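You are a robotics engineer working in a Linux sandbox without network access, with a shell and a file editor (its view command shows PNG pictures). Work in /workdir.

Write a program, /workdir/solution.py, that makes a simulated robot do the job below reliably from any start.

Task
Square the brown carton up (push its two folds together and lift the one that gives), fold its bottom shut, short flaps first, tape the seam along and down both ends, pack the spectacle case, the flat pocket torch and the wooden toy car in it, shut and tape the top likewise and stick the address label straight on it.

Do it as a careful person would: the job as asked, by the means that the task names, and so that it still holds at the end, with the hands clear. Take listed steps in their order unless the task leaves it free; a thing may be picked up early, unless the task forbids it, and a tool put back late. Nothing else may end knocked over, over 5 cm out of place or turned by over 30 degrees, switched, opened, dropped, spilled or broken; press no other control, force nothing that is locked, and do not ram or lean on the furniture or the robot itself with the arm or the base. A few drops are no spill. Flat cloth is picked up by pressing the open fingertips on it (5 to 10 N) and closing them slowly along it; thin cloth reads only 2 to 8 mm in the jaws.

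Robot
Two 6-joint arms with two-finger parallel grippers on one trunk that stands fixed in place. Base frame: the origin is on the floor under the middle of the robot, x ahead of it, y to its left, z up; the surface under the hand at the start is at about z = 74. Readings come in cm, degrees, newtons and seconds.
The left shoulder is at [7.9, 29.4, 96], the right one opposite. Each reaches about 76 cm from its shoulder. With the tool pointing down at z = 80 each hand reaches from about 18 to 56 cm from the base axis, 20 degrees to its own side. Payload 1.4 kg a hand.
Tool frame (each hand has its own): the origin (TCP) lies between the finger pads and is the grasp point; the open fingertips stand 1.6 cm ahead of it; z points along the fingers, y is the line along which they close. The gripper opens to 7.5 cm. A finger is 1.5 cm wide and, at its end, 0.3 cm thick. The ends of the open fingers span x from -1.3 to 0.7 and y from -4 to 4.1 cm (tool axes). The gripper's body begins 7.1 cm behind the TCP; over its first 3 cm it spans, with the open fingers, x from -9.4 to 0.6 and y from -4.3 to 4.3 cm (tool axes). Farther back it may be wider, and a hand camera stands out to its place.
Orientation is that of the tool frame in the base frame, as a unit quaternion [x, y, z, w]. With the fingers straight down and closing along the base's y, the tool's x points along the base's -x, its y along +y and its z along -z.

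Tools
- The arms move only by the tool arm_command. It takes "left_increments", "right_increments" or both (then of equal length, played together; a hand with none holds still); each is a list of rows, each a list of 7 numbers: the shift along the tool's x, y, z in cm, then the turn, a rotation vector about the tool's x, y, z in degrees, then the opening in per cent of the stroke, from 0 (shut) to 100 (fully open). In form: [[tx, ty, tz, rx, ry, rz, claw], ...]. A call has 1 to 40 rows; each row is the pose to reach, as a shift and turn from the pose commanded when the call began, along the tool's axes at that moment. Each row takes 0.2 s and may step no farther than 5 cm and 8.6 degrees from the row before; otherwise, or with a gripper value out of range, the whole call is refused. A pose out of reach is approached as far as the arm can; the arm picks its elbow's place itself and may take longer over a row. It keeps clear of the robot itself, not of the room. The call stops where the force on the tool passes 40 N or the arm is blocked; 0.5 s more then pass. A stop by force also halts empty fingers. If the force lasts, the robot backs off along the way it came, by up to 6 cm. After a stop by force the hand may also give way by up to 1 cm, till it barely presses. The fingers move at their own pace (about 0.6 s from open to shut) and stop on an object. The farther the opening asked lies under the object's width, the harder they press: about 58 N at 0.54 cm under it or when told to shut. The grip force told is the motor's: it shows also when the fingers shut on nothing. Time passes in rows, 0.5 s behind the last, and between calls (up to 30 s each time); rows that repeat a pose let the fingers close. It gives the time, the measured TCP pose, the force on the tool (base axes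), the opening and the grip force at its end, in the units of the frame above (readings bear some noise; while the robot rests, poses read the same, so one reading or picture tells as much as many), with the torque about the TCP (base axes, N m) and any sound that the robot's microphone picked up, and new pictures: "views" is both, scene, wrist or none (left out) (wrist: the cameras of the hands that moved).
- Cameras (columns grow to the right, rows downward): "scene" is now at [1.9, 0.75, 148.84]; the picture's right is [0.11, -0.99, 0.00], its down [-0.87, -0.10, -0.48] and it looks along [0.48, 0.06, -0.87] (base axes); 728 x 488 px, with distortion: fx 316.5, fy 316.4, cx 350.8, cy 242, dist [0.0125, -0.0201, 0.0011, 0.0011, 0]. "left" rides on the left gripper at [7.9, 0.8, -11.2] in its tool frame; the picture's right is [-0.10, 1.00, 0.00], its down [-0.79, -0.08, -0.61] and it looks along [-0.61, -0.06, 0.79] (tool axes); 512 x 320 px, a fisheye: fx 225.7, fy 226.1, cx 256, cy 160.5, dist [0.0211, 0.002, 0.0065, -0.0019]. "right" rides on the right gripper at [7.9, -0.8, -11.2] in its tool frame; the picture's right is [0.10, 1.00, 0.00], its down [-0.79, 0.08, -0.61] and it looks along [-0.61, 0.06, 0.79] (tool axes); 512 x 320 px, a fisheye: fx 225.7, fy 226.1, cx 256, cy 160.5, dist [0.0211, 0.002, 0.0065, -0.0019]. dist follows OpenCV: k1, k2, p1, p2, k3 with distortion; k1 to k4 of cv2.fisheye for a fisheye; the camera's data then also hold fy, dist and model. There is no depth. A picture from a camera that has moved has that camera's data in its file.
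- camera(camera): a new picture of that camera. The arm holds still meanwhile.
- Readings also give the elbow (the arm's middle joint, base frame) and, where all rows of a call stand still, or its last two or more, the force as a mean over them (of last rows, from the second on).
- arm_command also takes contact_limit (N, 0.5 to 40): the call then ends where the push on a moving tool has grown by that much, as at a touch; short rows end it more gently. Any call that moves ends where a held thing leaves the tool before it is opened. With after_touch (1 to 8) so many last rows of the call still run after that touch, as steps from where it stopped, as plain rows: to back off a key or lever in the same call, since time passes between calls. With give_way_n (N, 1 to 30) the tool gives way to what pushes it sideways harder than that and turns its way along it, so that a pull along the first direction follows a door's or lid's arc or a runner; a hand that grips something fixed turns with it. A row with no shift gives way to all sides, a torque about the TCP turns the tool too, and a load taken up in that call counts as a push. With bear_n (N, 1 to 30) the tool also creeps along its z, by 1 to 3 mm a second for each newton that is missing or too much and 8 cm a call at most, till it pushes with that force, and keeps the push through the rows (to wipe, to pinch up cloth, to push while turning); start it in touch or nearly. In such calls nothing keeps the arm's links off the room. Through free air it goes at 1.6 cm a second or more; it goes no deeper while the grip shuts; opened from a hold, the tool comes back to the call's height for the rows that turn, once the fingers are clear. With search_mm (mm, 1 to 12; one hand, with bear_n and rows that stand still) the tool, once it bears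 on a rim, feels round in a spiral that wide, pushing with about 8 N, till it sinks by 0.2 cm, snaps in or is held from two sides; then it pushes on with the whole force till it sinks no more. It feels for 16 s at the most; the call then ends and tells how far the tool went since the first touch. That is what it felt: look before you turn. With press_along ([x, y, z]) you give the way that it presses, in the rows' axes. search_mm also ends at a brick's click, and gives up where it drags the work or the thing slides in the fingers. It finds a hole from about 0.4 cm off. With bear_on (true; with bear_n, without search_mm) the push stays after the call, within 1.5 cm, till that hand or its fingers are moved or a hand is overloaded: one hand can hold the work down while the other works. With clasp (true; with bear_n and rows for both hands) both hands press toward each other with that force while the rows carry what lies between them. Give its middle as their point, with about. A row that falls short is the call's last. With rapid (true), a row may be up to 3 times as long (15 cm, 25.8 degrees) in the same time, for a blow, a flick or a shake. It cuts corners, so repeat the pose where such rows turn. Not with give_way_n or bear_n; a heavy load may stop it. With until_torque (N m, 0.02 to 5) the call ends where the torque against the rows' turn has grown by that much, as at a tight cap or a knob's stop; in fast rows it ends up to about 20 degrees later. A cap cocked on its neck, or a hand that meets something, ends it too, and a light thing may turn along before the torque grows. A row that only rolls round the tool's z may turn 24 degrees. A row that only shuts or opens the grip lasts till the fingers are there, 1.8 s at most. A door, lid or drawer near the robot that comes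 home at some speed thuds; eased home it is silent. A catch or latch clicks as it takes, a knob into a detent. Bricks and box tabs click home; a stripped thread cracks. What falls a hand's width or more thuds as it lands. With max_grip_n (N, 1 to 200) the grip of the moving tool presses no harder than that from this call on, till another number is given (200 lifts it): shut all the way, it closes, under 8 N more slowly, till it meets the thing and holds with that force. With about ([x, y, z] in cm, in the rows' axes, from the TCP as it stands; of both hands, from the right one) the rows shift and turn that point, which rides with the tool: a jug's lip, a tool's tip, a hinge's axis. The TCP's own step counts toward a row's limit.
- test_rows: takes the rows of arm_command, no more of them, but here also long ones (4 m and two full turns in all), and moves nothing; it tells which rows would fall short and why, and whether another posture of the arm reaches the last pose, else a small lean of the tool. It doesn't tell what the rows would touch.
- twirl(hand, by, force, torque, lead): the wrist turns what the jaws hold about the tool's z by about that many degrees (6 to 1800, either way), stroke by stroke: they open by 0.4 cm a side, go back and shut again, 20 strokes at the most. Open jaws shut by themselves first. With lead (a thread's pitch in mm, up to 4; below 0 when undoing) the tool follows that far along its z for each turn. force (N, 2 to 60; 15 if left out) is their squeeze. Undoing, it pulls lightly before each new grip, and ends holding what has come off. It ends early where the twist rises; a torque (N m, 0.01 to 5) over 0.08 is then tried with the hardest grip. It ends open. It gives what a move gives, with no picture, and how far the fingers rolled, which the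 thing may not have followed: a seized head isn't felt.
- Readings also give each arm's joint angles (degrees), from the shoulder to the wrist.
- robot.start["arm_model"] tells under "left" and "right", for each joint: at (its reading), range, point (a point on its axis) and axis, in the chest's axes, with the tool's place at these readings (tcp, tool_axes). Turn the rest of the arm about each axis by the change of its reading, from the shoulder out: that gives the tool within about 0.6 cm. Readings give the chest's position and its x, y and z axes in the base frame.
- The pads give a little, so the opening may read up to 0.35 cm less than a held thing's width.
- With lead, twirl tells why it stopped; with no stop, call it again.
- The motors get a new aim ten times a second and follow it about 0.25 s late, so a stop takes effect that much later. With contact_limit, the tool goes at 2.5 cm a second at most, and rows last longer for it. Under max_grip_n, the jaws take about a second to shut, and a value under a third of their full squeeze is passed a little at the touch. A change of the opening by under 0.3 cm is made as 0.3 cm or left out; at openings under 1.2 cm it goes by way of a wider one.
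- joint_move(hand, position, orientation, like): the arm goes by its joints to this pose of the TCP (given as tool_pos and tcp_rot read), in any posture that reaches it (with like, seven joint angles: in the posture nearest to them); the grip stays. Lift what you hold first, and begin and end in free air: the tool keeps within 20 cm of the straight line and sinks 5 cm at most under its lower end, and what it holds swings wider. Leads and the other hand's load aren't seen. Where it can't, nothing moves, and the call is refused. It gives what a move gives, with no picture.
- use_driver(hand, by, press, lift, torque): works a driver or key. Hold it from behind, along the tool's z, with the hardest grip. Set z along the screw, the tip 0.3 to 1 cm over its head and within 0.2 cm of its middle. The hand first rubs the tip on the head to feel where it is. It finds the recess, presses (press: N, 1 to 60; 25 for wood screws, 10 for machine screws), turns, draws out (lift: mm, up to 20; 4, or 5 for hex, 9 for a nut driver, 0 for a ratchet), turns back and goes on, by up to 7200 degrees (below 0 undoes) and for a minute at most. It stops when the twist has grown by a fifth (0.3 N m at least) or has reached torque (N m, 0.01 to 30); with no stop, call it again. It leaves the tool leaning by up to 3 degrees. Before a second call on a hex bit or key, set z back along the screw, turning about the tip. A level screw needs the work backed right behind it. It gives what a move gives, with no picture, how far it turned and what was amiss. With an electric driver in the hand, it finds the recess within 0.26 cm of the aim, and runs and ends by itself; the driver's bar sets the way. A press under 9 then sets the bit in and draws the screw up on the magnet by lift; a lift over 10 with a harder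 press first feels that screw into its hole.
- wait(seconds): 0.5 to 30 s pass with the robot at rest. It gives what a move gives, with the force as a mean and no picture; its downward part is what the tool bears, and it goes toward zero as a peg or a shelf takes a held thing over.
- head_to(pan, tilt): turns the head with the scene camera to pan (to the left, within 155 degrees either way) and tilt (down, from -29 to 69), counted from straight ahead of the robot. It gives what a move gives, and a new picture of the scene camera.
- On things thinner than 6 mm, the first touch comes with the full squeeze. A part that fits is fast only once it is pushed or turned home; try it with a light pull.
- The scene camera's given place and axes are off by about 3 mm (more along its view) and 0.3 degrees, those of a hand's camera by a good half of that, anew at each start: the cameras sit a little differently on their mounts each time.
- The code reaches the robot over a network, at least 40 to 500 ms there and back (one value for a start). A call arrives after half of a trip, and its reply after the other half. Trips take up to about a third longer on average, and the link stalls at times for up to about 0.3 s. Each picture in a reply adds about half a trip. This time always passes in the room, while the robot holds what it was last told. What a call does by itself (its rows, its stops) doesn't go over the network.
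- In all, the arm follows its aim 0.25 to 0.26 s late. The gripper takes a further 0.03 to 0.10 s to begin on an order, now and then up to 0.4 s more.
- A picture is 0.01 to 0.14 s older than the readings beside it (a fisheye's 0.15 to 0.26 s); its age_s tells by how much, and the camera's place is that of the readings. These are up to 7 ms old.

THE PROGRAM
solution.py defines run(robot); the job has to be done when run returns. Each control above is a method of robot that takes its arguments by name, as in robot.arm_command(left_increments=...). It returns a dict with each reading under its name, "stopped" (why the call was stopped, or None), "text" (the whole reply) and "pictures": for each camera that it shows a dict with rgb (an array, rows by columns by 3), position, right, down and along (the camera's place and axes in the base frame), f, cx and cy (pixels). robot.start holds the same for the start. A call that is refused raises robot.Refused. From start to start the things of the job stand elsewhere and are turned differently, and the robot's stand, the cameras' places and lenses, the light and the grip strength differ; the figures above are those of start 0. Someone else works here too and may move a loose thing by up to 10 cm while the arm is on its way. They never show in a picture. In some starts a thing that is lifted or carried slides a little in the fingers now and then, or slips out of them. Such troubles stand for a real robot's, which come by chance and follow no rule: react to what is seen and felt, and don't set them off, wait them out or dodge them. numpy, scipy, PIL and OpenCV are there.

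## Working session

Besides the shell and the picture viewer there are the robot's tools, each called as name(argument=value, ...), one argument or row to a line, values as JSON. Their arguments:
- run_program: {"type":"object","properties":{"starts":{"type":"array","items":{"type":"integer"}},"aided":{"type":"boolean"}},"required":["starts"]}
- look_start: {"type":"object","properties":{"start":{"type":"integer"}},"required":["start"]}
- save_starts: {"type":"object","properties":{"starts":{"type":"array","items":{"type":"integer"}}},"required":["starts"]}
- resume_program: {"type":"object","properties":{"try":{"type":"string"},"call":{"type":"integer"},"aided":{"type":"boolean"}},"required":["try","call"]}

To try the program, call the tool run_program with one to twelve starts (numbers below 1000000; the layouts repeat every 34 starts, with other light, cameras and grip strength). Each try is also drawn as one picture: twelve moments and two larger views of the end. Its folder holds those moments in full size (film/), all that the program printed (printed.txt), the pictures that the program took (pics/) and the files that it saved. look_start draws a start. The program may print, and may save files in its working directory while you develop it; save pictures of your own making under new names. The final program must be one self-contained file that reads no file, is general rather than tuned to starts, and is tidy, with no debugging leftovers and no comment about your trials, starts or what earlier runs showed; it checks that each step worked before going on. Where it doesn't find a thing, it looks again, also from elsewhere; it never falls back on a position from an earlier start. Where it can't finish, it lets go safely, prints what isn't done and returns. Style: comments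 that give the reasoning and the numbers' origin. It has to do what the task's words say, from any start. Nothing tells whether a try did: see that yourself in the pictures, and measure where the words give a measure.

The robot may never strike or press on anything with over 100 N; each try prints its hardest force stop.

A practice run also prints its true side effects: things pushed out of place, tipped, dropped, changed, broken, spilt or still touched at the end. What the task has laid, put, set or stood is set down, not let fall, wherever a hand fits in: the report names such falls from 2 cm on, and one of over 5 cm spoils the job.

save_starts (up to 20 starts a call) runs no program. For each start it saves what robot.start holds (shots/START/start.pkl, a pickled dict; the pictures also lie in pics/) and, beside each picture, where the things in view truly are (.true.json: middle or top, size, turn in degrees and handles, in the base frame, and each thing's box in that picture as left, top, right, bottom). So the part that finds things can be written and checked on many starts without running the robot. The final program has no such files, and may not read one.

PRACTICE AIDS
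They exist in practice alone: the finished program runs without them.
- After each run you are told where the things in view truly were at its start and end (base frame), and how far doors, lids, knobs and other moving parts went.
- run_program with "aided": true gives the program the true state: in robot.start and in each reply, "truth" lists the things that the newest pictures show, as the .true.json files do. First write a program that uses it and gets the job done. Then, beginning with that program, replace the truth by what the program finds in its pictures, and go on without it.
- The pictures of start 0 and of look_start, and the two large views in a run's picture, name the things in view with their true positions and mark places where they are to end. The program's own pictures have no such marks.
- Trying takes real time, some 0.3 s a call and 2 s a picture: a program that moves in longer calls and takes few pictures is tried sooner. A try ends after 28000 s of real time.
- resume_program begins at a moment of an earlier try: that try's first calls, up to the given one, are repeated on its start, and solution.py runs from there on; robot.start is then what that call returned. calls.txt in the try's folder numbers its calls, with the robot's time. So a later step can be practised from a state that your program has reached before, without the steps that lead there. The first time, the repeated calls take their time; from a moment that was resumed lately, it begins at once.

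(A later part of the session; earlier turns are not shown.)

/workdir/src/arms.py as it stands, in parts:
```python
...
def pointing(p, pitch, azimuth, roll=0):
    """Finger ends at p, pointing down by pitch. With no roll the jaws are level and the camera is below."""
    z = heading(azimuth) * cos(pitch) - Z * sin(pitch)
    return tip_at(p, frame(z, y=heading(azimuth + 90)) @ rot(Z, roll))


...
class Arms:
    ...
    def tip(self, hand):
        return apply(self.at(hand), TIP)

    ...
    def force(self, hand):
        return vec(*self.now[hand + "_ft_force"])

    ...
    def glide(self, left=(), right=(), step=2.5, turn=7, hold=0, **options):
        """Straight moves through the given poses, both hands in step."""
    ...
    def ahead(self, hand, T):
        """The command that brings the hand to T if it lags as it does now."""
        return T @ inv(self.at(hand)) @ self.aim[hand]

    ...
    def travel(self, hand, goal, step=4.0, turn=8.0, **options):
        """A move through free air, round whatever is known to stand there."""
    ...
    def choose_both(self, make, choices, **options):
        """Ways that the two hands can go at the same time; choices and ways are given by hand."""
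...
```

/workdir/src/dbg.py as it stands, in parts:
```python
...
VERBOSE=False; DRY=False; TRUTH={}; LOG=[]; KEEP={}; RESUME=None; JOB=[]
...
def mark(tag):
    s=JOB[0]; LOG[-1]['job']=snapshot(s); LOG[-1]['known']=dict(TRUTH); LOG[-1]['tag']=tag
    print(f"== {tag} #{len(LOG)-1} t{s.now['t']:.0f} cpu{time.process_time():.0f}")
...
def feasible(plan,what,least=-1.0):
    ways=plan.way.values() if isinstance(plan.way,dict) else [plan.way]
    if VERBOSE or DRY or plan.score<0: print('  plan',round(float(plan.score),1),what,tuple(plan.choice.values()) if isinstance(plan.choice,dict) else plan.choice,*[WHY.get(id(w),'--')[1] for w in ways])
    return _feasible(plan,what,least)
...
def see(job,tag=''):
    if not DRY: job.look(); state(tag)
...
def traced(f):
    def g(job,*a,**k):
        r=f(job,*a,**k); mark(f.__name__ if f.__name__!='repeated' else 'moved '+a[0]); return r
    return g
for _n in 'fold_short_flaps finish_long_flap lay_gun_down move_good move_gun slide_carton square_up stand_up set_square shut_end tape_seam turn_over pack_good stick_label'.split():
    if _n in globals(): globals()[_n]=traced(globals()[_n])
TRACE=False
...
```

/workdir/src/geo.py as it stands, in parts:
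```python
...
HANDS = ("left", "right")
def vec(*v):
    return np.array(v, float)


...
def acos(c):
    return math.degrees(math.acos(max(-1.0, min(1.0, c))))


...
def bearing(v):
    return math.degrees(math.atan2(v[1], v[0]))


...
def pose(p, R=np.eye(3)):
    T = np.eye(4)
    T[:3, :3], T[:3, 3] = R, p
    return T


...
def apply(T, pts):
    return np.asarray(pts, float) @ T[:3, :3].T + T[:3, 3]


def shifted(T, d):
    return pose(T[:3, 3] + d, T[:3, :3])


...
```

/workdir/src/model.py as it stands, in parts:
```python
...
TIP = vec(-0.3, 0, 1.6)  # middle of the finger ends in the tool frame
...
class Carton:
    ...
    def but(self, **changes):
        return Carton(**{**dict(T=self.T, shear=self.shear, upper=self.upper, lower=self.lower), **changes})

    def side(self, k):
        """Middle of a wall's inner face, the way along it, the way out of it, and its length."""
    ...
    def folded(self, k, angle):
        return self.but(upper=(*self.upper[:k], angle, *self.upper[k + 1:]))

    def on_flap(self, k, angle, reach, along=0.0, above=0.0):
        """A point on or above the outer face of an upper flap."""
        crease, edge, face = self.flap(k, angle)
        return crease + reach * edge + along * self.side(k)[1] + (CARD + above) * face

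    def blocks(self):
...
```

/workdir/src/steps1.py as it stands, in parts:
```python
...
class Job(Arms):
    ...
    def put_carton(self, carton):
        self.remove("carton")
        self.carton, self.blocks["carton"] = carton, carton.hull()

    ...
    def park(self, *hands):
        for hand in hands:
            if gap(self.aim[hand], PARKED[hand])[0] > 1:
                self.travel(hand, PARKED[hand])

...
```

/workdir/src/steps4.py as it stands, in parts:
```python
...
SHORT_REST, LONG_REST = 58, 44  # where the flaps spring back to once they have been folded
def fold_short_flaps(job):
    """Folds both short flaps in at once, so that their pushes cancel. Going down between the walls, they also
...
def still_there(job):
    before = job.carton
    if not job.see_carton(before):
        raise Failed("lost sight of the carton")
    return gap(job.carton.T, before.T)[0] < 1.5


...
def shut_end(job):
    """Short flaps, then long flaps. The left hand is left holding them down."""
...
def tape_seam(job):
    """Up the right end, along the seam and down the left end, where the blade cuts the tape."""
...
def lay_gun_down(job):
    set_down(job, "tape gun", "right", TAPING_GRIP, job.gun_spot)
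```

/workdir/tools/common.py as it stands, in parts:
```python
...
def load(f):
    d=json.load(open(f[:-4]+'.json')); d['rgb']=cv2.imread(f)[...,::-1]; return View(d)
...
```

```bash
cd /workdir && cat src/steps4.py; cat tools/dry.py; cat tools/resume.py; cat show; ls runs | tail -12
```

```text
# ---------------------------------------------------------------- shutting an end
SHORT_REST, LONG_REST = 58, 44  # where the flaps spring back to once they have been folded


def fold_short_flaps(job):
    """Folds both short flaps in at once, so that their pushes cancel. Going down between the walls, they also
    square the carton exactly."""
    carton, angles = job.carton, (-8, 0, 25, 50, 75, 90, 106)

    def way(hand, first, last, swing, roll):
        k = 0 if hand == "right" else 2
        found = [pointing(carton.on_flap(k, a, 6.3, above=1.5 if a < 0 else 0.3), first + (last - first) * max(a, 0) / 106,
                          bearing(-carton.side(k)[2]) + swing, roll) for a in angles]
        return found + [shifted(found[3], 4 * Z)]

    work = [carton.folded(0, max(a, 0)).folded(2, max(a, 0)).blocks() for a in (*angles, SHORT_REST)]
    plan = feasible(job.choose_both(way, [(15, 30, 45, 60), (45, 60, 75), range(-60, 61, 20), (0, -45, 45, 90, -90)],
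                                    cost=lambda first, last, swing, roll: 0.01 * abs(swing) + 0.003 * abs(roll),
                                    opening=0, skip=["carton"], work=work, enough=2.5), "fold the short flaps")
    for hand in HANDS:
        job.opening[hand] = 0
        job.travel(hand, plan.way[hand][0])
    if not still_there(job):
        return False
    job.glide(**{h: [job.ahead(h, T) for T in way[1:-1]] for h, way in plan.way.items()}, step=1.2, hold=15)
    job.glide(**{h: way[5:2:-1] + way[-1:] for h, way in plan.way.items()}, step=1.5)
    job.put_carton(carton.folded(0, SHORT_REST).folded(2, SHORT_REST).but(shear=90))
    return True


def still_there(job):
    before = job.carton
    if not job.see_carton(before):
        raise Failed("lost sight of the carton")
    return gap(job.carton.T, before.T)[0] < 1.5


def pinch_long_flap(job, k):
    """Takes a long flap near its left end, from along its crease, and gives the hand's pose for any angle of it."""
    carton, toward = job.carton, (1 if k == 1 else -1)
    first = carton.upper[k]

    def held(angle, slant, flip):
        return carton.hinge(k, angle) @ pinch(8.7 * toward, -slant * toward, flip, 5.5)

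    def way(*choice):
        return [drawn_back(held(first, *choice), 5.5)] + [held(angle, *choice) for angle in (first, 30, 55, 78)]

    shut = carton.folded(0, 90).folded(2, 90)
    work = [shut.folded(k, a).blocks() for a in (first, first, 30, 55, 70)]
    plan = feasible(job.choose("left", way, [(90, 80, 70, 60, 50), (1, -1)], opening=[5, 5, 1, 1, 1], skip=["carton"],
                               work=work, cost=lambda slant, flip: 0.01 * (90 - slant)), "take a long flap", -2)
    job.opening["left"] = 5.5
    job.travel("left", plan.way[0])
    job.move("left", job.ahead("left", plan.way[1]), step=1.5)
    job.jaws("left", 0)
    if job.width("left") < 0.12:
        raise Failed("missed a long flap")
    return lambda angle: held(angle, *plan.choice)


def hold_short_flaps(job):
    """Lays the slanted edge of the right hand's fingers across both short flaps and presses them level.

    Left as they spring back, they would jam the first long flap. The edge is level when the hand points 53 degrees down.
    """
    carton = job.carton
    level = carton.middle + (HEIGHT / 2 - 0.1) * Z - 2.0 * carton.across

    def way(end, swing):
        T = pointing(level + 5.6 * end * carton.seam, 54, bearing(end * carton.seam) + swing, 180)
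        return [shifted(T, up * Z) for up in (11, 6, 0)]

    work = [carton.blocks()] + [carton.folded(0, 120).folded(2, 120).folded(1, a).blocks() for a in (0, 25)]
    plan = feasible(job.choose("right", way, [(1, -1), (0, -8, 8, -16, 16)], opening=0, skip=["carton"], work=work,
                               mates=[job.body("left")] * 3, cost=lambda end, swing: 0.05 * abs(swing)), "hold the short flaps")
    job.opening["right"] = 0
    job.travel("right", plan.way[0])
    low = job.ahead("right", plan.way[2])
    job.move("right", loaded("right", low, (-7 * Z, level)), step=1.2, hold=2)
    return plan.way[0]


def finish_long_flap(job, k, held, start):
    """Folds as far as the finger under the flap allows, and waits there: a crease keeps more of a bend that lasts."""
    job.move("left", *[held(a) for a in np.linspace(start, 79, 6)[1:]], step=1.2, turn=4)
    job.call("wait", seconds=10)
    job.move("left", held(60), held(LONG_REST), step=1.2, turn=5)
    job.jaws("left", 3)
    job.move("left", drawn_back(held(LONG_REST), 6), step=1.5)
    job.put_carton(job.carton.folded(k, LONG_REST))


def press_long_flaps(job):
    """Presses the long flaps down with a finger on each, near their left ends, and stays there."""
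    carton = job.carton
    shut = carton.but(upper=None)
    top = carton.middle + (HEIGHT / 2 + CARD) * Z - 7 * carton.seam
    plan = feasible(job.choose("left", lambda pitch: [pointing(top + up * Z, pitch, bearing(carton.seam)) for up in (7.5, 0)],
                               [(25, 35, 45, 55)], cost=lambda pitch: 0.02 * abs(pitch - 38), opening=OPEN, skip=["carton"],
                               work=[carton.blocks(), shut.blocks()]), "press the long flaps")
    job.opening["left"] = OPEN
    job.travel("left", plan.way[0])
    job.settle({"left": plan.way[0]}, turn=True)
    low = job.ahead("left", plan.way[1])
    job.move("left", low, loaded("left", low, (-16 * Z, top)), step=1, hold=2)
    # Nearer to the seam the fingers have more lever on the flaps.
    job.opening["left"] = 3
    job.move("left", loaded("left", low, (-14 * Z, top)), hold=4)
    if job.tip("left")[2] > top[2] + 1.6:
        raise Failed("the long flaps do not go down")
    job.put_carton(shut)


def shut_end(job):
    """Short flaps, then long flaps. The left hand is left holding them down."""
    if not any(fold_short_flaps(job) for _ in range(3)):
        raise Failed("the carton keeps moving")
    still_there(job)
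    held = pinch_long_flap(job, 1)
    above = hold_short_flaps(job)
    job.move("left", held(15), held(34), step=1.2, turn=4)
    job.move("right", above, step=2)
    job.put_carton(job.carton.folded(0, 88).folded(2, 88))
    job.park("right")
    finish_long_flap(job, 1, held, 34)
    still_there(job)
    finish_long_flap(job, 3, pinch_long_flap(job, 3), job.carton.upper[3])
    press_long_flaps(job)


# ---------------------------------------------------------------- taping
GUN_WEIGHT, GUN_MIDDLE = 4.5, vec(-13, 4.5, 0)
END = LENGTH / 2 + CARD + ROLLER  # from the carton's middle to the roller on an end wall
TAIL = 5.0  # the tape goes this far down the ends, as on the leaflet


class Seam:
    """The roller's place is given by how far it is along the seam, from the middle toward the left end, and how high
    over the top. The gun hangs nose down and leans back by so many degrees."""

    def __init__(self, carton):
        self.top, self.way = carton.middle + (HEIGHT / 2 + CARD) * Z, -carton.seam

    def hand(self, along, height, lean, forward=0.0, down=0.0):
        """The command for that pose of the gun, with these pushes (N) at the roller."""
        nose = self.way * sin(lean) - Z * cos(lean)
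        G = pose(self.top + along * self.way + height * Z, frame(cross(Z, self.way), x=nose))
        return loaded("right", G @ TAPING_GRIP, (forward * self.way - down * Z, G[:3, 3]), (GUN_WEIGHT * Z, apply(G, GUN_MIDDLE)))

    def roller(self, job):
        p = (job.at("right") @ inv(TAPING_GRIP))[:3, 3] - self.top
        return p @ self.way, p[2]


def pin_plan(job, seam, lean):
    """The left finger ends on the far long flap, clear of the gun's way over the left half."""
    run = [(1, ROLLER, -10), (6, ROLLER, -10), (END, ROLLER, -20), (END + 2, -1, lean), (END, -TAIL, lean), (END + 5, -TAIL, lean + 20)]
    mates = job.shapes("right", [seam.hand(*stage) for stage in run])
    carton = job.carton

    def way(along, pitch, azimuth, roll):
        return [pointing(seam.top + along * seam.way + 5.8 * carton.across, pitch, azimuth, roll)] * len(run)

    return feasible(job.choose("left", way, [(-2, 2, 6, 9), (20, 35, 50), range(-125, -39, 15), (0, -45, 45, -90, 90)],
                               cost=lambda along, pitch, azimuth, roll: 0.003 * abs(roll) + 0.02 * abs(along - 3), opening=0,
                               skip=["carton"], work=[carton.blocks()] * len(run), mates=mates), "hold the carton for the tape", -2)


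def tape_seam(job):
    """Up the right end, along the seam and down the left end, where the blade cuts the tape."""
    grip = take_gun(job, lambda place: TAPING_GRIP)
    still_there(job)
    seam = Seam(job.carton)
    lean = next((a for a in (-52, -49, -46) if all(solve("right", seam.hand(END, z, a, -2.5))[1] > 3 for z in (-1, -TAIL))), -44)
    pin = pin_plan(job, seam, lean).way[0]

    def go(*stages, step=0.6, **options):
        job.move("right", *[seam.hand(*stage) for stage in stages], step=step, turn=3, **options)
        if TRACE: print("   go", np.round(stages[-1], 1), np.round(seam.roller(job), 1), true_roller(job, seam), job.now["text"].partition("heard:")[2].split("\n")[0])

    # The wrist gives 1.4 cm a newton along the seam, so a push of 3 N finds the wall wherever it exactly is.
    job.travel("right", seam.hand(-END - 5, -TAIL, 8), step=2.5, turn=5)
    go((-END, -TAIL, 8, 3), step=1, hold=2)
    wall = seam.roller(job)[0]
    go((-END, -1.6, 8, 3))
    for height in np.arange(-1.2, 3.7, 0.4):
        go((-END, height, 8, 3))
        if seam.roller(job)[0] > wall + 1.5:
            break
    else:
        raise Failed("the roller did not get over the carton's edge")
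    go((-7, height, 3, 0, 5), (-4, height, -3, 0, 5))
    level = seam.roller(job)[1]
    go((1, level, -10, 0, 4.5))
    # Half the seam holds the flaps, so the left hand can make way.
    job.move("left", shifted(job.at("left"), 2 * Z + 2 * seam.way), shifted(job.at("left"), 5 * Z + 6 * seam.way))
    job.opening["left"] = 0
    job.travel("left", shifted(pin, 4 * Z))
    job.move("left", loaded("left", job.ahead("left", pin), (-11 * Z, apply(pin, TIP))), step=1, hold=2)
    # The roller runs out over the edge and comes back onto the wall from there.
    under = level - ROLLER
    go((8, level, -12, 0, 4.5), (END - 1, level, -18, 0, 4.5))
    go((END + 0.5, level, -20, 0, 4))
    go((END + 2, under - 0.3, -25), (END + 1.5, under - 1.2, lean))
    go((END, under - 1.2, lean, -2.5), hold=2)
    go((END, under - TAIL, lean, -2.5))
    for tilt in range(lean + 8, -5, 6):
        go((END, under - TAIL, tilt, -2.5))
        if "snap" in job.now["text"]:
            break
    go((END + 6, under - TAIL, tilt), (END + 6, 6, tilt / 2), step=1.5)
    job.move("left", shifted(job.at("left"), 5 * Z))
    return grip


def lay_gun_down(job):
    set_down(job, "tape gun", "right", TAPING_GRIP, job.gun_spot)
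# offline run of solution.py with a perfect robot and perception: ./py tools/dry.py [-v] layouts...
import sys,pickle,glob,os,copy,time,io,contextlib,numpy as np
from scipy.spatial.transform import Rotation as Rot
F=pickle.load(open('/workdir/view/found.pkl','rb')); src=open('/workdir/solution.py').read()
st0=pickle.load(open(glob.glob('/workdir/runs/040_start0/log.pkl')[0],'rb'))[0]
NAMES={'carton':'brown carton','tape gun':'blue tape gun','leaflet':'carton leaflet','label':'address label'}
def one(n):
    g={}; exec(src,g); g['DRY']=True; g['VERBOSE']='-vv' in sys.argv
    class R:
        class Refused(Exception): pass
        def __init__(s): s.s={k:v for k,v in st0.items() if k not in('pictures','truth')}; s.s['text']=''; s.s['stopped']=None; s.start=dict(s.s); s.calls=0
        def arm_command(s,**k):
            job=g['JOB'][0]; s.calls+=1
            for h in('left','right'):
                rows=k.get(h+'_increments')
                if rows:
                    r=rows[-1]; T=job.aim[h]@g['pose'](r[:3],g['from_rotvec'](r[3:6])); m=len(rows); last=np.eye(4)
                    for row in rows:
                        M=g['pose'](row[:3],g['from_rotvec'](row[3:6])); d,a=g['gap'](last,M); last=M; assert d<=5 and a<=8.6,(d,a)
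                    s.s[h+'_tool_pos']=list(T[:3,3]); s.s[h+'_tcp_rot']=list(Rot.from_matrix(T[:3,:3]).as_quat())
                    f=sys._getframe(); w=.3
                    while f:
                        if f.f_code.co_name=='take': w=sum(f.f_locals['widths'])/2
                        f=f.f_back
                    s.s[h+'_grip_width']=r[6]*.075 if r[6] else (s.s[h+'_grip_width'] if len(job.load[h]) else w)
            s.s['t']+=m*.2+.8; return dict(s.s)
        def __getattr__(s,n): return lambda **k:dict(s.s)
    J=g['Job']; slid=[]; _sl=g['slide_carton']
    g['slide_carton']=lambda job,goal:(_sl(job,goal),slid.append(goal))
    def look(s,*a,**k): s.outline=F[n]['outline']; s.robot.calls+=1
    def find(s,name,sight):
        if name not in s.places: s.put(name,slid[-1] if name=='carton' and slid else F[n][NAMES.get(name,name)])
        return True
    def see_carton(s,guess,*a,**k): s.put_carton(guess); return guess
    J.look,J.find,J.see_carton=look,find,see_carton
    if 'dry_patch' in g: g['dry_patch']()
    r=R(); out=io.StringIO(); t=time.time()
    with contextlib.redirect_stdout(out): g['run'](r)
    lines=out.getvalue().split('\n')
    if not any(a.startswith('-v') for a in sys.argv):
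        lim=float(os.environ.get('LIM',0.3))
        lines=[l for l in lines if l.startswith(('FAILED','  !!')) or l.startswith('  plan') and float(l.split()[1])<lim]
    b=g['JOB'][0].bench
    return f"{n}: t{r.s['t']:.0f} calls {r.calls} cpu {time.time()-t:.0f} bench {b[0,3]:.0f} {b[1,3]:.0f} {g['bearing'](b[:3,0]):.0f} moves {out.getvalue().count('== moved')}"+''.join(f" slid {T[0,3]:.0f} {T[1,3]:.0f} {g['bearing'](T[:3,0]):.0f}" for T in slid)+''.join('\n   '+l.strip()[:170] for l in lines if l.strip())
os.chdir('/tmp')
ns=[int(a) for a in sys.argv[1:] if a[0]!='-'] or range(34)
from multiprocessing import Pool
import re,collections
agg=collections.OrderedDict(); heads=[]
with Pool(2) as p:
    for n,o in zip(ns,p.imap(one,ns)):
        if any(a.startswith('-v') for a in sys.argv): print(o,flush=True); continue
        L=o.split('\n'); heads.append(re.sub(r' calls \d+| bench| t\d+','',L[0]))
        for l in L[1:]:
            l=l.strip()
            if l.startswith('plan'): w=l.split(); key=' '.join(w[2:]).split(' (')[0]+' '+' '.join(re.findall(r'[lr] [a-zA-Z0-9/ =-]+@\d+',l.split(')')[-1])); key=re.sub(r'=-?\d+','',key); v=w[1]
            elif l.startswith('!!'): w=l.split(); key='margin '+w[3]+' '+w[-1]; v=w[4]
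            else: key=l.split(" ['")[0][:90]+' '+l.split(" ['")[-1][-50:]; v=''
            agg.setdefault(key,[]).append(f'{n}:{v}' if v else str(n))
if '-h' in sys.argv: print(' | '.join(heads))
for k,v in agg.items(): print(k,'=>',' '.join(v[:8]),f'(+{len(v)-8})' if len(v)>8 else '')
# tools/resume.py RUN(_startN) TAG[:nth]|logidx
import sys,pickle,glob,base64,zlib
d=glob.glob(f'/workdir/runs/{sys.argv[1]}*')[0]; L=pickle.load(open(d+'/log.pkl','rb'))
n=int([l for l in open(d+'/calls.txt') if l[0].isdigit()][-1].split()[0]); off=n-(len(L)-1)
a=sys.argv[2] if len(sys.argv)>2 else str(len(L)-2)
if a.isdigit(): i=int(a)
else:
    tag,_,k=a.partition(':'); i=[j for j,l in enumerate(L) if l.get('tag')==tag][int(k or -1)]
R={'truth':{}}
for l in L[:i+1]:
    R['job']=l.get('job',R.get('job')); R['truth'].update(l.get('known',{}))
    for t in l.get('truth') or []: R['truth'][t['name'].replace('brown carton ','')]=t
print("RESUME=%r"%base64.b64encode(zlib.compress(pickle.dumps(R))))
print(f'resume try {d.split("/")[-1]} call {i+off} (logidx {i})',file=sys.stderr)
#!/bin/bash
# ./show RUN(prefix) [width] [lines]
for d in /workdir/runs/$1*; do echo "## $(basename $d)"; grep -v '^ *$' $d/printed.txt | cut -c1-${2:-170} | tail -${3:-40}; done
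042_start24
043_start25
043_start26
043_start27
043_start28
043_start29
043_start30
043_start31
043_start32
043_start33
044_start0
044_start3
```

```bash
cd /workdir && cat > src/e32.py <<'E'
def main(job):
    global TRACE; TRACE=2
    shut_end(job); see(job,'shut')
    tape_seam(job); lay_gun_down(job); job.park(*HANDS); see(job,'end')
E
./build e32 044_start3 "moved tape gun"; ./show 044_start3
```

```text
## 044_start3
== survey #3 t8 cpu1
   seen [ 46.9 -23.3  79.5] -90 40 moved [-0.  -0.2] err [-0.   0.3 -0. ] 0 true shear [39.2] tilt 0
== square_up #16 t41 cpu2
   seen [ 46.9 -23.3  79.4] -90 40 moved [ 0.1 -0. ] err [ 0.   0.3 -0. ] 0 true shear [39.2] tilt 0
== stand_up #22 t60 cpu3
   seen [ 44.7 -15.6  87. ] -58 51 moved [-0.1 -2.2] err [-0.4  0.9 -1.4] -2 true shear [49.4] tilt 96
  plan -0.2 hold both long flaps (4, 15, -1) r q3=87@0=0.0
   seen [ 46.8 -21.4  87. ] -61 83 moved [ 0.8 -1.4] err [ 0.   0.4 -0. ] -1 true shear [83.6] tilt 90
== set_square #32 t86 cpu4
   TRUTH end [39.2, -24.9, 87.1] -60.0 90 walls 84 96 - bot 0 0 -1 -2 top -1 1 1 2
== moved tape gun #45 t109 cpu4Traceback (most recent call last):
  File "/workdir/tools/resume.py", line 8, in <module>
    tag,_,k=a.partition(':'); i=[j for j,l in enumerate(L) if l.get('tag')==tag][int(k or -1)]
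                                ~~~~~~~~~~~~~~~~~~~~~~~~~~~~~~~~~~~~~~~~~~~~~~~~^^^^^^^^^^^^^^
IndexError: list index out of range
```

```bash
cd /workdir && python3 - <<'E'
import pickle
L=pickle.load(open('runs/044_start3/log.pkl','rb'))
print(len(L),[(i,l.get('tag')) for i,l in enumerate(L) if l.get('tag')])
E
tail -5 runs/044_start3/calls.txt
```

```text
47 [(3, 'survey'), (16, 'square_up'), (22, 'stand_up'), (32, 'set_square'), (45, 'moved tape gun')]
42 105.1 s arm_command
43 106.5 s arm_command
44 108.1 s arm_command
45 109.3 s arm_command
46 112.2 s head_to
```

```bash
cd /workdir && sed -i 's/resume.py $2 $3)/resume.py $2 "$3")/' build && ./build e32 044_start3 "moved tape gun"
```

```text
resume try 044_start3 call 45 (logidx 45)
```

resume_program(
  try="044_start3",
  call=45,
  aided=true,
)

```text
start 3: the program ran to its end; ended at 142 s after 12 calls; force stops 0; side effects: none; picture: runs/045_start3/film.png
truly, at the start (base frame, cm): brown carton middle [47.0, -17.0, 74.2], turned -90.0 degrees; spectacle case middle [41.6, 19.4, 75.7], turned -20.0 degrees; brown carton inside top [42.5, -17.0, 82.3], turned -90.0 degrees; flat pocket torch middle [54.1, 8.8, 75.5], turned -91.0 degrees; wooden toy car middle [31.1, 7.2, 75.9], turned 86.0 degrees; address label middle [66.5, 8.0, 81.5], turned -90.0 degrees; brown carton front bottom flap middle [37.9, -17.0, 74.2], turned to 0.0 degrees (shut 90.0, open 0.0); brown carton left bottom flap middle [38.3, -14.0, 74.8], turned to 0.0 degrees (shut 90.0, open 0.0); brown carton back bottom flap middle [37.9, -33.0, 75.1], turned to 0.0 degrees (shut 90.0, open 0.0); brown carton left wall middle [47.0, -14.0, 74.8], turned to 2.0 degrees (shut 90.0, open 0.0); brown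 carton back wall middle [47.0, -33.0, 75.1], turned to 178.0 degrees (shut 90.0, open 0.0); brown carton left top flap middle [55.7, -14.0, 74.8], turned to 0.0 degrees (shut 90.0, open 0.0); brown carton front top flap middle [56.1, -17.0, 74.2], turned to 0.0 degrees (shut 90.0, open 0.0); brown carton back top flap middle [56.1, -33.0, 75.1], turned to 0.0 degrees (shut 90.0, open 0.0)
truly, at the end (base frame, cm): brown carton middle [39.4, -28.9, 87.1], turned -10.0 degrees; spectacle case middle [41.6, 19.4, 75.7], turned -20.0 degrees; flat pocket torch middle [54.1, 8.8, 75.5], turned -91.0 degrees; wooden toy car middle [31.1, 7.2, 75.9], turned 86.0 degrees; address label middle [66.5, 8.0, 81.5], turned -90.0 degrees; brown carton right bottom flap middle [57.4, -27.0, 95.9], turned to 3.7 degrees (shut 90.0, open 0.0); brown carton back bottom flap middle [53.9, -21.4, 96.2], turned to -2.7 degrees (shut 90.0, open 0.0); brown carton left bottom flap middle [35.7, -23.3, 95.9], turned to 1.2 degrees (shut 90.0, open 0.0); brown carton front bottom flap middle [39.4, -28.9, 96.3], turned to -1.4 degrees (shut 90.0, open 0.0); brown carton right wall middle [57.6, -27.2, 87.1], turned to 35.0 degrees (shut 90.0, open 0.0); brown carton back wall middle [53.9, -21.6, 87.1], turned to 145.0 degrees (shut 90.0, open 0.0); brown carton left wall middle [35.7, -23.2, 87.1], turned to 35.0 degrees (shut 90.0, open 0.0); brown carton left top flap middle [35.6, -23.2, 78.4], turned to -1.4 degrees (shut 90.0, open 0.0); brown carton right top flap middle [57.5, -27.3, 78.4], turned to 0.8 degrees (shut 90.0, open 0.0); brown carton back top flap middle [54.0, -21.1, 78.0], turned to -8.8 degrees (shut 90.0, open 0.0); brown carton front top flap middle [39.4, -28.9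, 78.0], turned to 1.0 degrees (shut 90.0, open 0.0)
truly, parts that move: brown carton front bottom flap turns from 90 (shut) to 0 (open) degrees: 0 at the start, -11.4 to 0.2 on the way, -1.4 at the end; brown carton left bottom flap turns from 90 (shut) to 0 (open) degrees: 0 at the start, -0.2 to 9.9 on the way, 1.2 at the end; brown carton back bottom flap turns from 90 (shut) to 0 (open) degrees: 0 at the start, -12 to 0 on the way, -2.7 at the end; brown carton left wall turns from 90 (shut) to 0 (open) degrees: 2 at the start, 2 to 130.2 on the way, 35 at the end; brown carton back wall turns from 90 (shut) to 0 (open) degrees: 178 at the start, 49.8 to 178 on the way, 145 at the end; brown carton left top flap turns from 90 (shut) to 0 (open) degrees: 0 at the start, -1.4 to 0.1 on the way, -1.4 at the end; brown carton front top flap turns from 90 (shut) to 0 (open) degrees: 0 at the start, 0 to 2.7 on the way, 1 at the end; brown carton back top flap turns from 90 (shut) to 0 (open) degrees: 0 at the start, -22.9 to 4.2 on the way, -8.8 at the end
```

```bash
cd /workdir && ./show 045_start3 220; ls runs/045_start3 runs/045_start3/pics | head -40
```

```text
## 045_start3
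   seen [ 46.8 -21.5  87. ] -60 83 moved [ 0.  -0.1] err [ 0.1  0.3 -0. ] 0 true shear [83.6] tilt 90
== fold_short_flaps #5 t128 cpu2
   carton not seen
   carton not seen
FAILED Failed('lost sight of the carton') ['shut_end:1623', 'still_there:1538']
runs/045_start3:
calls.txt
film
film.png
log.pkl
pics
printed.txt
solution.py

runs/045_start3/pics:
065_scene.json
065_scene.png
069_scene.json
069_scene.png
070_scene.json
070_scene.png
071_scene.json
071_scene.png
072_scene.json
072_scene.png
073_scene.json
073_scene.png
074_scene.json
074_scene.png
075_scene.json
075_scene.png
```

View /workdir/runs/045_start3/film.png

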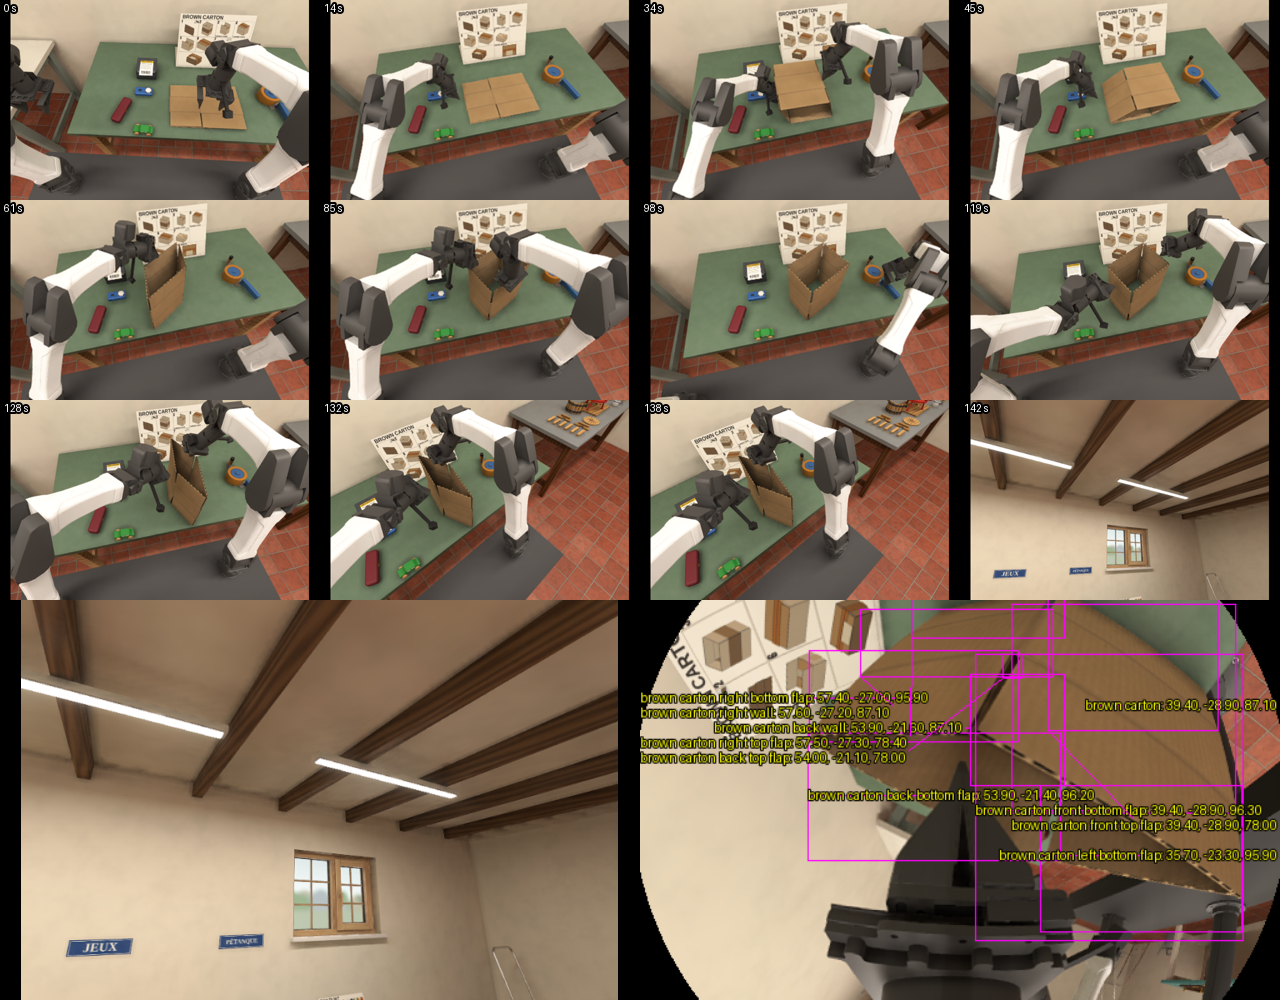

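```bash
cd /workdir && cat src/e14.py; cat > tools/lg.py <<'E'
# ./py tools/lg.py RUN [i j]: tips, tool z, commands and forces of a run's log
import sys,pickle,glob,numpy as np
exec(open('/workdir/src/geo.py').read()); TIP=vec(-0.3,0,1.6); np.set_printoptions(precision=1,suppress=True,linewidth=200)
L=pickle.load(open(glob.glob(f'/workdir/runs/{sys.argv[1]}*')[0]+'/log.pkl','rb'))
a,b=(int(sys.argv[2]),int(sys.argv[3])) if len(sys.argv)>3 else (0,len(L))
for i in range(a,min(b+1,len(L))):
    r=L[i]
    for h in HANDS:
        if h+'_cmd' in r:
            T=pose(r[h+'_tool_pos'],Rot.from_quat(r[h+'_tcp_rot']).as_matrix()); C=r[h+'_cmd']; z=T[:3,2]
            print(i,f"t{r['t']:.0f}",h[0],'tip',apply(T,TIP),'lag',apply(T,TIP)-apply(C,TIP),'az %.0f p %.0f'%(bearing(z),90-acos(-z[2])),'y',T[:3,1],'F',np.round(r[h+'_ft_force']),'w',r[h+'_grip_width'],r.get('tag',''))
E
./py tools/lg.py 045
```

```text
DRY=False
def need(r,tag,least=0):
    print('  plan',tag,round(float(r[0]),1),r[1])
    if r[0]<least and not DRY: raise Failed(tag)
    return r
def pointing(p,pitch,az,roll):
    """finger ends at p, tool pointing at bearing az and down by pitch; roll 0: camera below, jaws level"""
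    z=heading(az)*cos(pitch)-Z*sin(pitch)
    return tip_at(p,frame(z,y=heading(az+90))@rot(Z,roll))
def both(A,W,**k): return A.glide(left=W['left'],right=W['right'],**k)
def see(A,tag=''):
    A.call('camera',camera='scene'); state(tag)
def true_carton():
    """standing carton; side 0 = right wall, z up"""
    t=TRUTH; C=t['brown carton']; x=heading(C['yaw']); f=vec(*C['centre'])
    al=[t[k]['now'] for k in('left wall','right wall') if k in t][0]
    down=any(v['pivot'][2]>f[2] for k,v in t.items() if 'bottom flap' in k) or any(v['pivot'][2]<f[2] for k,v in t.items() if 'top flap' in k)
    sh=al if down else 180-al; s=1 if down else -1
    c=f+s*(.17*np.cross(Z,x)+8*rot(Z,sh)@x)
    e='bottom' if down else 'top'
    names=('right','back','left','front') if down else ('right','front','left','back')
    up=tuple(t.get(f'{k} {e} flap',{}).get('now',0) for k in names)
    return Carton(pose(c,frame(Z,x=x)),sh,up,(0,0,0,0) if down else None)
def put(A,K): A.blocks['box']=K.hull()
def main(robot):
    A=Arms(robot); A.opening={'left':0,'right':0}
    see(A); true_things(A); K=true_carton(); put(A,K)
    ang=[0,20,50,75,90,105,120,135,150,165,180]
    def short(h,p0,p1,dev,roll):
        k=0 if h=='right' else 2
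        return [pointing(K.on_flap(k,a,max(3.5,6.3-max(0,a-90)*.045),0,.3),np.interp(a,(0,90,180),(p0,45,p1)),bearing(-K.side(k)[2])+dev,roll) for a in ang]
    W=need(A.choose_both(short,[(15,30),(80,88,95),range(-30,31,15),(0,-45,45,90,-90)],cost=lambda p,q,d,r:abs(d)*.005+abs(r)*.003,skip=['box'],work=[K.but(upper=(min(a,165),0,min(a,165),0)).blocks() for a in ang]),'short',-1)[2]
    def go(ix,tag,**k): both(A,{h:[W[h][i] for i in ix] for h in HANDS},step=1.5,views='scene',**k); state(tag); print(A.force('left'),A.force('right'))
    go(range(2,10),165,hold=1); go(range(8,2,-1),'free',hold=3)
    go(range(3,11),180,hold=1); go(range(9,2,-1),'free',hold=3)
    go(range(3,11),180,hold=1);A.call('wait',seconds=10); go(range(9,1,-1),'free',hold=3)
1 t116 l tip [40.2 -9.2 97.5] lag [-0.1  0.1 -0.2] az -47 p 15 y [ 0.4  0.6 -0.7] F [-0.  0. -0.] w 0.0 
2 t119 r tip [ 53.  -33.4  97.4] lag [-0.2  0.1 -0.3] az 53 p 45 y [-0.9  0.  -0.5] F [-2. -0. -0.] w 0.0 
4 t126 l tip [ 45.4 -19.4  94. ] lag [ 1.5 -1.7  3.3] az -48 p 37 y [ 0.2  0.8 -0.6] F [-4.  5. 12.] w 0.0 
4 t126 r tip [ 53.2 -25.3  93. ] lag [ 3.1 -0.1  2.2] az 36 p 69 y [-0.9 -0.1 -0.3] F [ 1. -3. 20.] w 0.0 
5 t128 l tip [ 43.1 -15.9  99.9] lag [ 0.1 -0.  -0.3] az -47 p 29 y [ 0.3  0.7 -0.6] F [-0.  0. -1.] w 0.0 fold_short_flaps
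5 t128 r tip [ 50.5 -27.1 100.2] lag [ 0.  -0.2 -0.1] az 51 p 59 y [-0.9 -0.  -0.4] F [-2.  0. -1.] w 0.0 fold_short_flaps
```

```bash
cd /workdir && python3 - <<'E'
import re
s=open('src/steps4.py').read()
a=s.index('def fold_short_flaps'); b=s.index('def still_there')
s=s[:a]+'''def fold_short_flaps(job):
    """Folds both short flaps in at once, so that their pushes cancel.

    Between two single finger ends the soft tube would shear flat. The left hand therefore pushes with open
    jaws, whose two ends keep the short walls square to the seam.
    """
    carton, angles = job.carton.but(shear=90), (-10, 0, 25, 50, 75, 90, 106)

    def way(hand, first, last, swing, roll):
        k = 0 if hand == "right" else 2
        if hand == "left" and (swing or roll % 180):
            return None
        found = [pointing(carton.on_flap(k, a, 6.3, above=1.5 if a < 0 else 0.3), first + (last - first) * max(a, 0) / 106,
                          bearing(-carton.side(k)[2]) + swing, roll) for a in angles]
        return found + [shifted(found[3], 4 * Z)]

    job.opening.update(left=6.5, right=0)
    work = [carton.folded(0, max(a, 0)).folded(2, max(a, 0)).blocks() for a in (*angles, SHORT_REST)]
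    plan = feasible(job.choose_both(way, [(15, 30, 45, 60), (45, 60, 75), range(-60, 61, 20), (0, -45, 45, 90, -90, 180)],
                                    cost=lambda first, last, swing, roll: 0.01 * abs(swing) + 0.003 * abs(roll),
                                    skip=["carton"], work=work, enough=2.5), "fold the short flaps")
    for hand in HANDS:
        job.travel(hand, plan.way[hand][0])
    if not still_there(job):
        return False
    job.glide(**{h: [job.ahead(h, T) for T in way[1:-1]] for h, way in plan.way.items()}, step=1.2, hold=15)
    job.glide(**{h: way[5:2:-1] + way[-1:] for h, way in plan.way.items()}, step=1.5)
    job.put_carton(carton.folded(0, SHORT_REST).folded(2, SHORT_REST))
    return True


'''+s[b:]
open('src/steps4.py','w').write(s)
s=open('src/dbg.py').read()
s=s.replace("if VERBOSE or DRY or plan.score<0:","if VERBOSE or DRY or plan.score<0 or KEEP.get('plans'):")
open('src/dbg.py','w').write(s)
E
cat > src/e32.py <<'E'
def main(job):
    global TRACE; TRACE=2; KEEP['plans']=1
    shut_end(job); see(job,'shut')
    tape_seam(job); lay_gun_down(job); job.park(*HANDS); see(job,'end')
E
python3 - <<'E'
s=open('/workdir/src/dbg.py').read()
s=s.replace("""        r=f(job,*a,**k); mark(f.__name__ if f.__name__!='repeated' else 'moved '+a[0]); return r""","""        r=f(job,*a,**k)
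        if KEEP.get('plans'): see(job)
        mark(f.__name__ if f.__name__!='repeated' else 'moved '+a[0]); return r""")
s=s.replace("'fold_short_flaps finish","'hold_short_flaps fold_short_flaps finish")
open('/workdir/src/dbg.py','w').write(s)
E
./build e31; LIM=5 ./py tools/dry.py -v 3 | grep -v '==' | head -12;  ./build e32 044_start3 "moved tape gun"
```

```text
3: t356 calls 132 cpu 5 bench 46 -20 -55 moves 0
   plan 0.8 fold the short flaps ((15, 45, 0, 0), (15, 75, -60, 45)) l work7/ball11@6=6.0 r work4/ball6@6=1.6
   plan 0.9 take a long flap (80, -1) l work4/ball3@4=1.0
   plan 2.9 hold the short flaps (1, 0) r q3=73@0=2.9
   plan 0.8 take a long flap (80, 1) l work4/ball6@4=0.9
   plan 2.9 press the long flaps (35,) l work4/ball11@1=7.8
   plan 2.4 hold the carton for the tape (6, 20, -95, -45) l mate@1=2.6
   plan 1.5 fold the short flaps ((45, 75, -60, 90), (15, 45, 0, 0)) r work7/ball26@6=2.8 l mate@6=1.5
   plan 0.9 take a long flap (80, -1) l work3/ball3@4=1.0
   plan 3.0 hold the short flaps (1, 0) r q5=-102@0=3.2
   plan 0.8 take a long flap (80, 1) l work3/ball6@4=0.9
   plan 2.9 press the long flaps (35,) l wooden toy car@1=6.2resume try 044_start3 call 45 (logidx 45)
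```

resume_program(
  try="044_start3",
  call=45,
  aided=true,
)

```text
start 3: the program ran to its end; ended at 137 s after 11 calls; force stops 0; side effects: none; picture: runs/046_start3/film.png
truly, at the start (base frame, cm): brown carton middle [47.0, -17.0, 74.2], turned -90.0 degrees; spectacle case middle [41.6, 19.4, 75.7], turned -20.0 degrees; brown carton inside top [42.5, -17.0, 82.3], turned -90.0 degrees; flat pocket torch middle [54.1, 8.8, 75.5], turned -91.0 degrees; wooden toy car middle [31.1, 7.2, 75.9], turned 86.0 degrees; address label middle [66.5, 8.0, 81.5], turned -90.0 degrees; brown carton front bottom flap middle [37.9, -17.0, 74.2], turned to 0.0 degrees (shut 90.0, open 0.0); brown carton left bottom flap middle [38.3, -14.0, 74.8], turned to 0.0 degrees (shut 90.0, open 0.0); brown carton back bottom flap middle [37.9, -33.0, 75.1], turned to 0.0 degrees (shut 90.0, open 0.0); brown carton left wall middle [47.0, -14.0, 74.8], turned to 2.0 degrees (shut 90.0, open 0.0); brown carton back wall middle [47.0, -33.0, 75.1], turned to 178.0 degrees (shut 90.0, open 0.0); brown carton left top flap middle [55.7, -14.0, 74.8], turned to 0.0 degrees (shut 90.0, open 0.0); brown carton front top flap middle [56.1, -17.0, 74.2], turned to 0.0 degrees (shut 90.0, open 0.0); brown carton back top flap middle [56.1, -33.0, 75.1], turned to 0.0 degrees (shut 90.0, open 0.0)
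truly, at the end (base frame, cm): brown carton middle [43.2, -31.4, 87.1], turned -32.0 degrees; brown carton front bottom flap middle [43.2, -31.4, 96.3], turned to -1.5 degrees (shut 90.0, open 0.0); brown carton left bottom flap middle [40.5, -20.5, 95.8], turned to 8.1 degrees (shut 90.0, open 0.0); brown carton right bottom flap middle [57.7, -30.7, 95.4], turned to 28.7 degrees (shut 90.0, open 0.0); brown carton back bottom flap middle [56.4, -20.0, 96.1], turned to -14.9 degrees (shut 90.0, open 0.0); brown carton left wall middle [40.1, -20.1, 87.1], turned to 71.6 degrees (shut 90.0, open 0.0); brown carton back wall middle [55.8, -20.9, 87.1], turned to 108.4 degrees (shut 90.0, open 0.0); brown carton front top flap middle [43.2, -31.3, 78.0], turned to 0.7 degrees (shut 90.0, open 0.0); carton leaflet middle [84.9, -31.0, 87.3], turned -90.0 degrees
truly, parts that move: brown carton front bottom flap turns from 90 (shut) to 0 (open) degrees: 0 at the start, -5 to 0 on the way, -1.5 at the end; brown carton left bottom flap turns from 90 (shut) to 0 (open) degrees: 0 at the start, -0.2 to 15.5 on the way, 8.1 at the end; brown carton back bottom flap turns from 90 (shut) to 0 (open) degrees: 0 at the start, -32.5 to 0 on the way, -14.9 at the end; brown carton left wall turns from 90 (shut) to 0 (open) degrees: 2 at the start, 2 to 83.6 on the way, 71.6 at the end; brown carton back wall turns from 90 (shut) to 0 (open) degrees: 178 at the start, 96.4 to 178 on the way, 108.4 at the end; brown carton left top flap turns from 90 (shut) to 0 (open) degrees: 0 at the start, -1.4 to 1.4 on the way, 1.4 at the end; brown carton front top flap turns from 90 (shut) to 0 (open) degrees: 0 at the start, 0 to 1.3 on the way, 0.7 at the end; brown carton back top flap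 turns from 90 (shut) to 0 (open) degrees: 0 at the start, 0 to 18.7 on the way, 7 at the end
```

```bash
cd /workdir && ./show 046 200 70
```

```text
## 046_start3
  plan 1.5 fold the short flaps ((15, 45, 0, 0), (15, 75, -60, 45)) l reach@6=4.7 r work10/ball26@6=2.2
   seen [ 46.8 -21.5  87. ] -60 83 moved [ 0.  -0.1] err [ 0.1  0.2 -0. ] 0 true shear [83.6] tilt 90
   TRUTH  [41.7, -30.0, 87.1] -29.0 90 walls 72 108 72 bot 8 29 -2 -15 top 1 -1 1 7
== fold_short_flaps #6 t129 cpu2
   seen [ 49.1 -25.4  87. ] -31 90 moved [ 2.3 -4. ] err [ 3.2 -2.4 -0. ] -2 true shear [72.1] tilt 90
  plan 0.9 take a long flap (80, -1) l work4/ball3@4=1.0
FAILED Failed('missed a long flap') ['shut_end:1629', 'pinch_long_flap:1567']
```

```bash
cd /workdir && ./py tools/lg.py 046 0 6; ls runs/046_start3/film runs/046_start3/pics; cat tools/mont.py
```

```text
1 t116 l tip [39.8 -9.2 97.4] lag [-0.1  0.1 -0.2] az -60 p 15 y [0.9 0.5 0. ] F [-1.  1. -1.] w 6.53 
2 t119 r tip [ 53.5 -33.5  97.2] lag [-0.1 -0.  -0.4] az 59 p 15 y [-0.5  0.5  0.7] F [ 2. -3.  0.] w 0.0 
4 t126 l tip [ 43.3 -17.8  91.7] lag [-1.3 -0.4  1. ] az -65 p 44 y [ 0.9  0.5 -0. ] F [-12.  11.  13.] w 6.53 
4 t126 r tip [ 56.  -27.2  93.2] lag [ 6.7 -1.9  2.5] az 22 p 64 y [-0.3  1.   0. ] F [ 4. -8. 23.] w 0.0 
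5 t129 l tip [ 43.5 -15.8 100. ] lag [-0.1 -0.2 -0.2] az -61 p 29 y [ 0.9  0.5 -0. ] F [-0.  0. -1.] w 6.53 
5 t129 r tip [ 50.  -27.2 100.2] lag [ 0.  -0.  -0.1] az 59 p 43 y [-0.4  0.8  0.5] F [-4.  0. -1.] w 0.0 
runs/046_start3/film:
00_108s.png
01_116s.png
02_116s.png
03_119s.png
04_126s.png
05_126s.png
06_129s.png
07_129s.png
08_129s.png
09_137s.png
10_137s.png
11_137s.png

runs/046_start3/pics:
066_scene.json
066_scene.png
070_scene.json
070_scene.png
071_scene.json
071_scene.png
075_scene.json
075_scene.png
import sys,cv2,numpy as np
def mont(files,out,cols=3,scale=1.0,crop=None,labels=None):
    ims=[]
    for i,f in enumerate(files):
        im=cv2.imread(f) if isinstance(f,str) else f
        if crop: im=im[crop[1]:crop[3],crop[0]:crop[2]]
        im=cv2.resize(im,None,fx=scale,fy=scale,interpolation=cv2.INTER_AREA if scale<1 else cv2.INTER_CUBIC)
        lab=labels[i] if labels else (f[-22:] if isinstance(f,str) else str(i))
        im=im.copy()
        cv2.putText(im,lab,(3,12),0,0.4,(0,0,0),3);cv2.putText(im,lab,(3,12),0,0.4,(0,255,255),1)
        ims.append(im)
    h=max(i.shape[0] for i in ims);w=max(i.shape[1] for i in ims)
    rows=(len(ims)+cols-1)//cols
    M=np.zeros((rows*h,cols*w,3),np.uint8)
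    for i,im in enumerate(ims):
        M[(i//cols)*h:(i//cols)*h+im.shape[0],(i%cols)*w:(i%cols)*w+im.shape[1]]=im
    cv2.imwrite(out,M)
if __name__=='__main__':
    import argparse
    p=argparse.ArgumentParser();p.add_argument('out');p.add_argument('files',nargs='+');p.add_argument('-c',type=int,default=3);p.add_argument('-s',type=float,default=1);p.add_argument('--crop',type=int,nargs=4)
    a=p.parse_args();mont(a.files,a.out,a.c,a.s,a.crop)
```

```bash
cd /workdir && ./py tools/mont.py view/a.png runs/046_start3/pics/066_scene.png runs/046_start3/film/04_126s.png runs/046_start3/pics/070_scene.png -c 3 -s 1.3 --crop 220 30 560 330; python3 -c "
import cv2;print(cv2.imread('/workdir/runs/046_start3/film/04_126s.png').shape)"
```

```text
(400, 640, 3)
```

View /workdir/view/a.png

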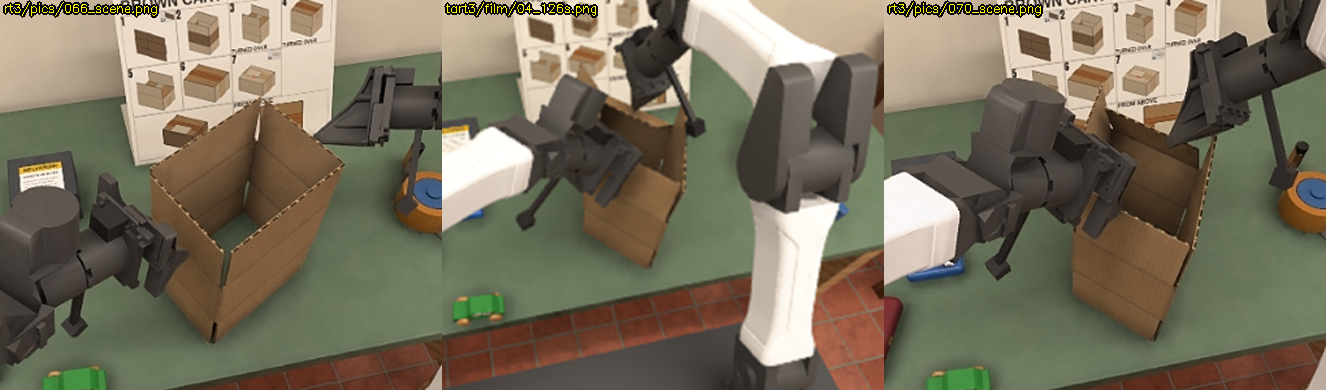

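```bash
cd /workdir && cat >> src/dbg.py <<'E'
def probe(job,tag=''):
    see(job,tag)
    for h in HANDS: print('      ',h[0],'tip',job.tip(h),'lag',job.tip(h)-apply(job.aim[h],TIP),'F',job.force(h).round())
E
cat > src/e33.py <<'E'
def main(job):
    carton, angles = job.carton.but(shear=90), (-10, 0, 10,20,30,40, 50, 60,75, 90, 106)
    def way(hand, first, last, swing, roll):
        k = 0 if hand == "right" else 2
        return [pointing(carton.on_flap(k, a, 6.3, above=1.5 if a < 0 else 0.3), first + (last - first) * max(a, 0) / 106,
                          bearing(-carton.side(k)[2]) + swing, roll) for a in angles]
    job.opening.update(left=6.5, right=0)
    W={'left':way('left',15,45,0,0),'right':way('right',15,75,-60,45)}
    for hand in HANDS: job.travel(hand, W[hand][0])
    for i in range(1,8):
        job.glide(**{h:[w[i]] for h,w in W.items()},step=1.2); probe(job,angles[i])
E
./build e33 044_start3 "moved tape gun"; grep -a -A3 -i "plan short" runs/023*/printed.txt | cut -c1-200 | head
```

```text
  plan short 2.9 {'left': (15, 45, 15, 0), 'right': (30, 45, 0, 0)}
   TRUTH 50 [34.2, -2.3, 87.1] -106.0 90 walls 94 86 94 bot 47 46 -2 -13 top -1 0 1 -
   TRUTH 90 [34.4, -1.7, 87.1] -106.0 90 walls 92 88 92 bot 90 96 -2 -13 top -1 0 - 1
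   TRUTH 105 [34.4, -1.7, 87.1] -106.0 90 walls 92 88 92 bot 103 112 -2 -13 top -1 0 1 -resume try 044_start3 call 45 (logidx 45)
```

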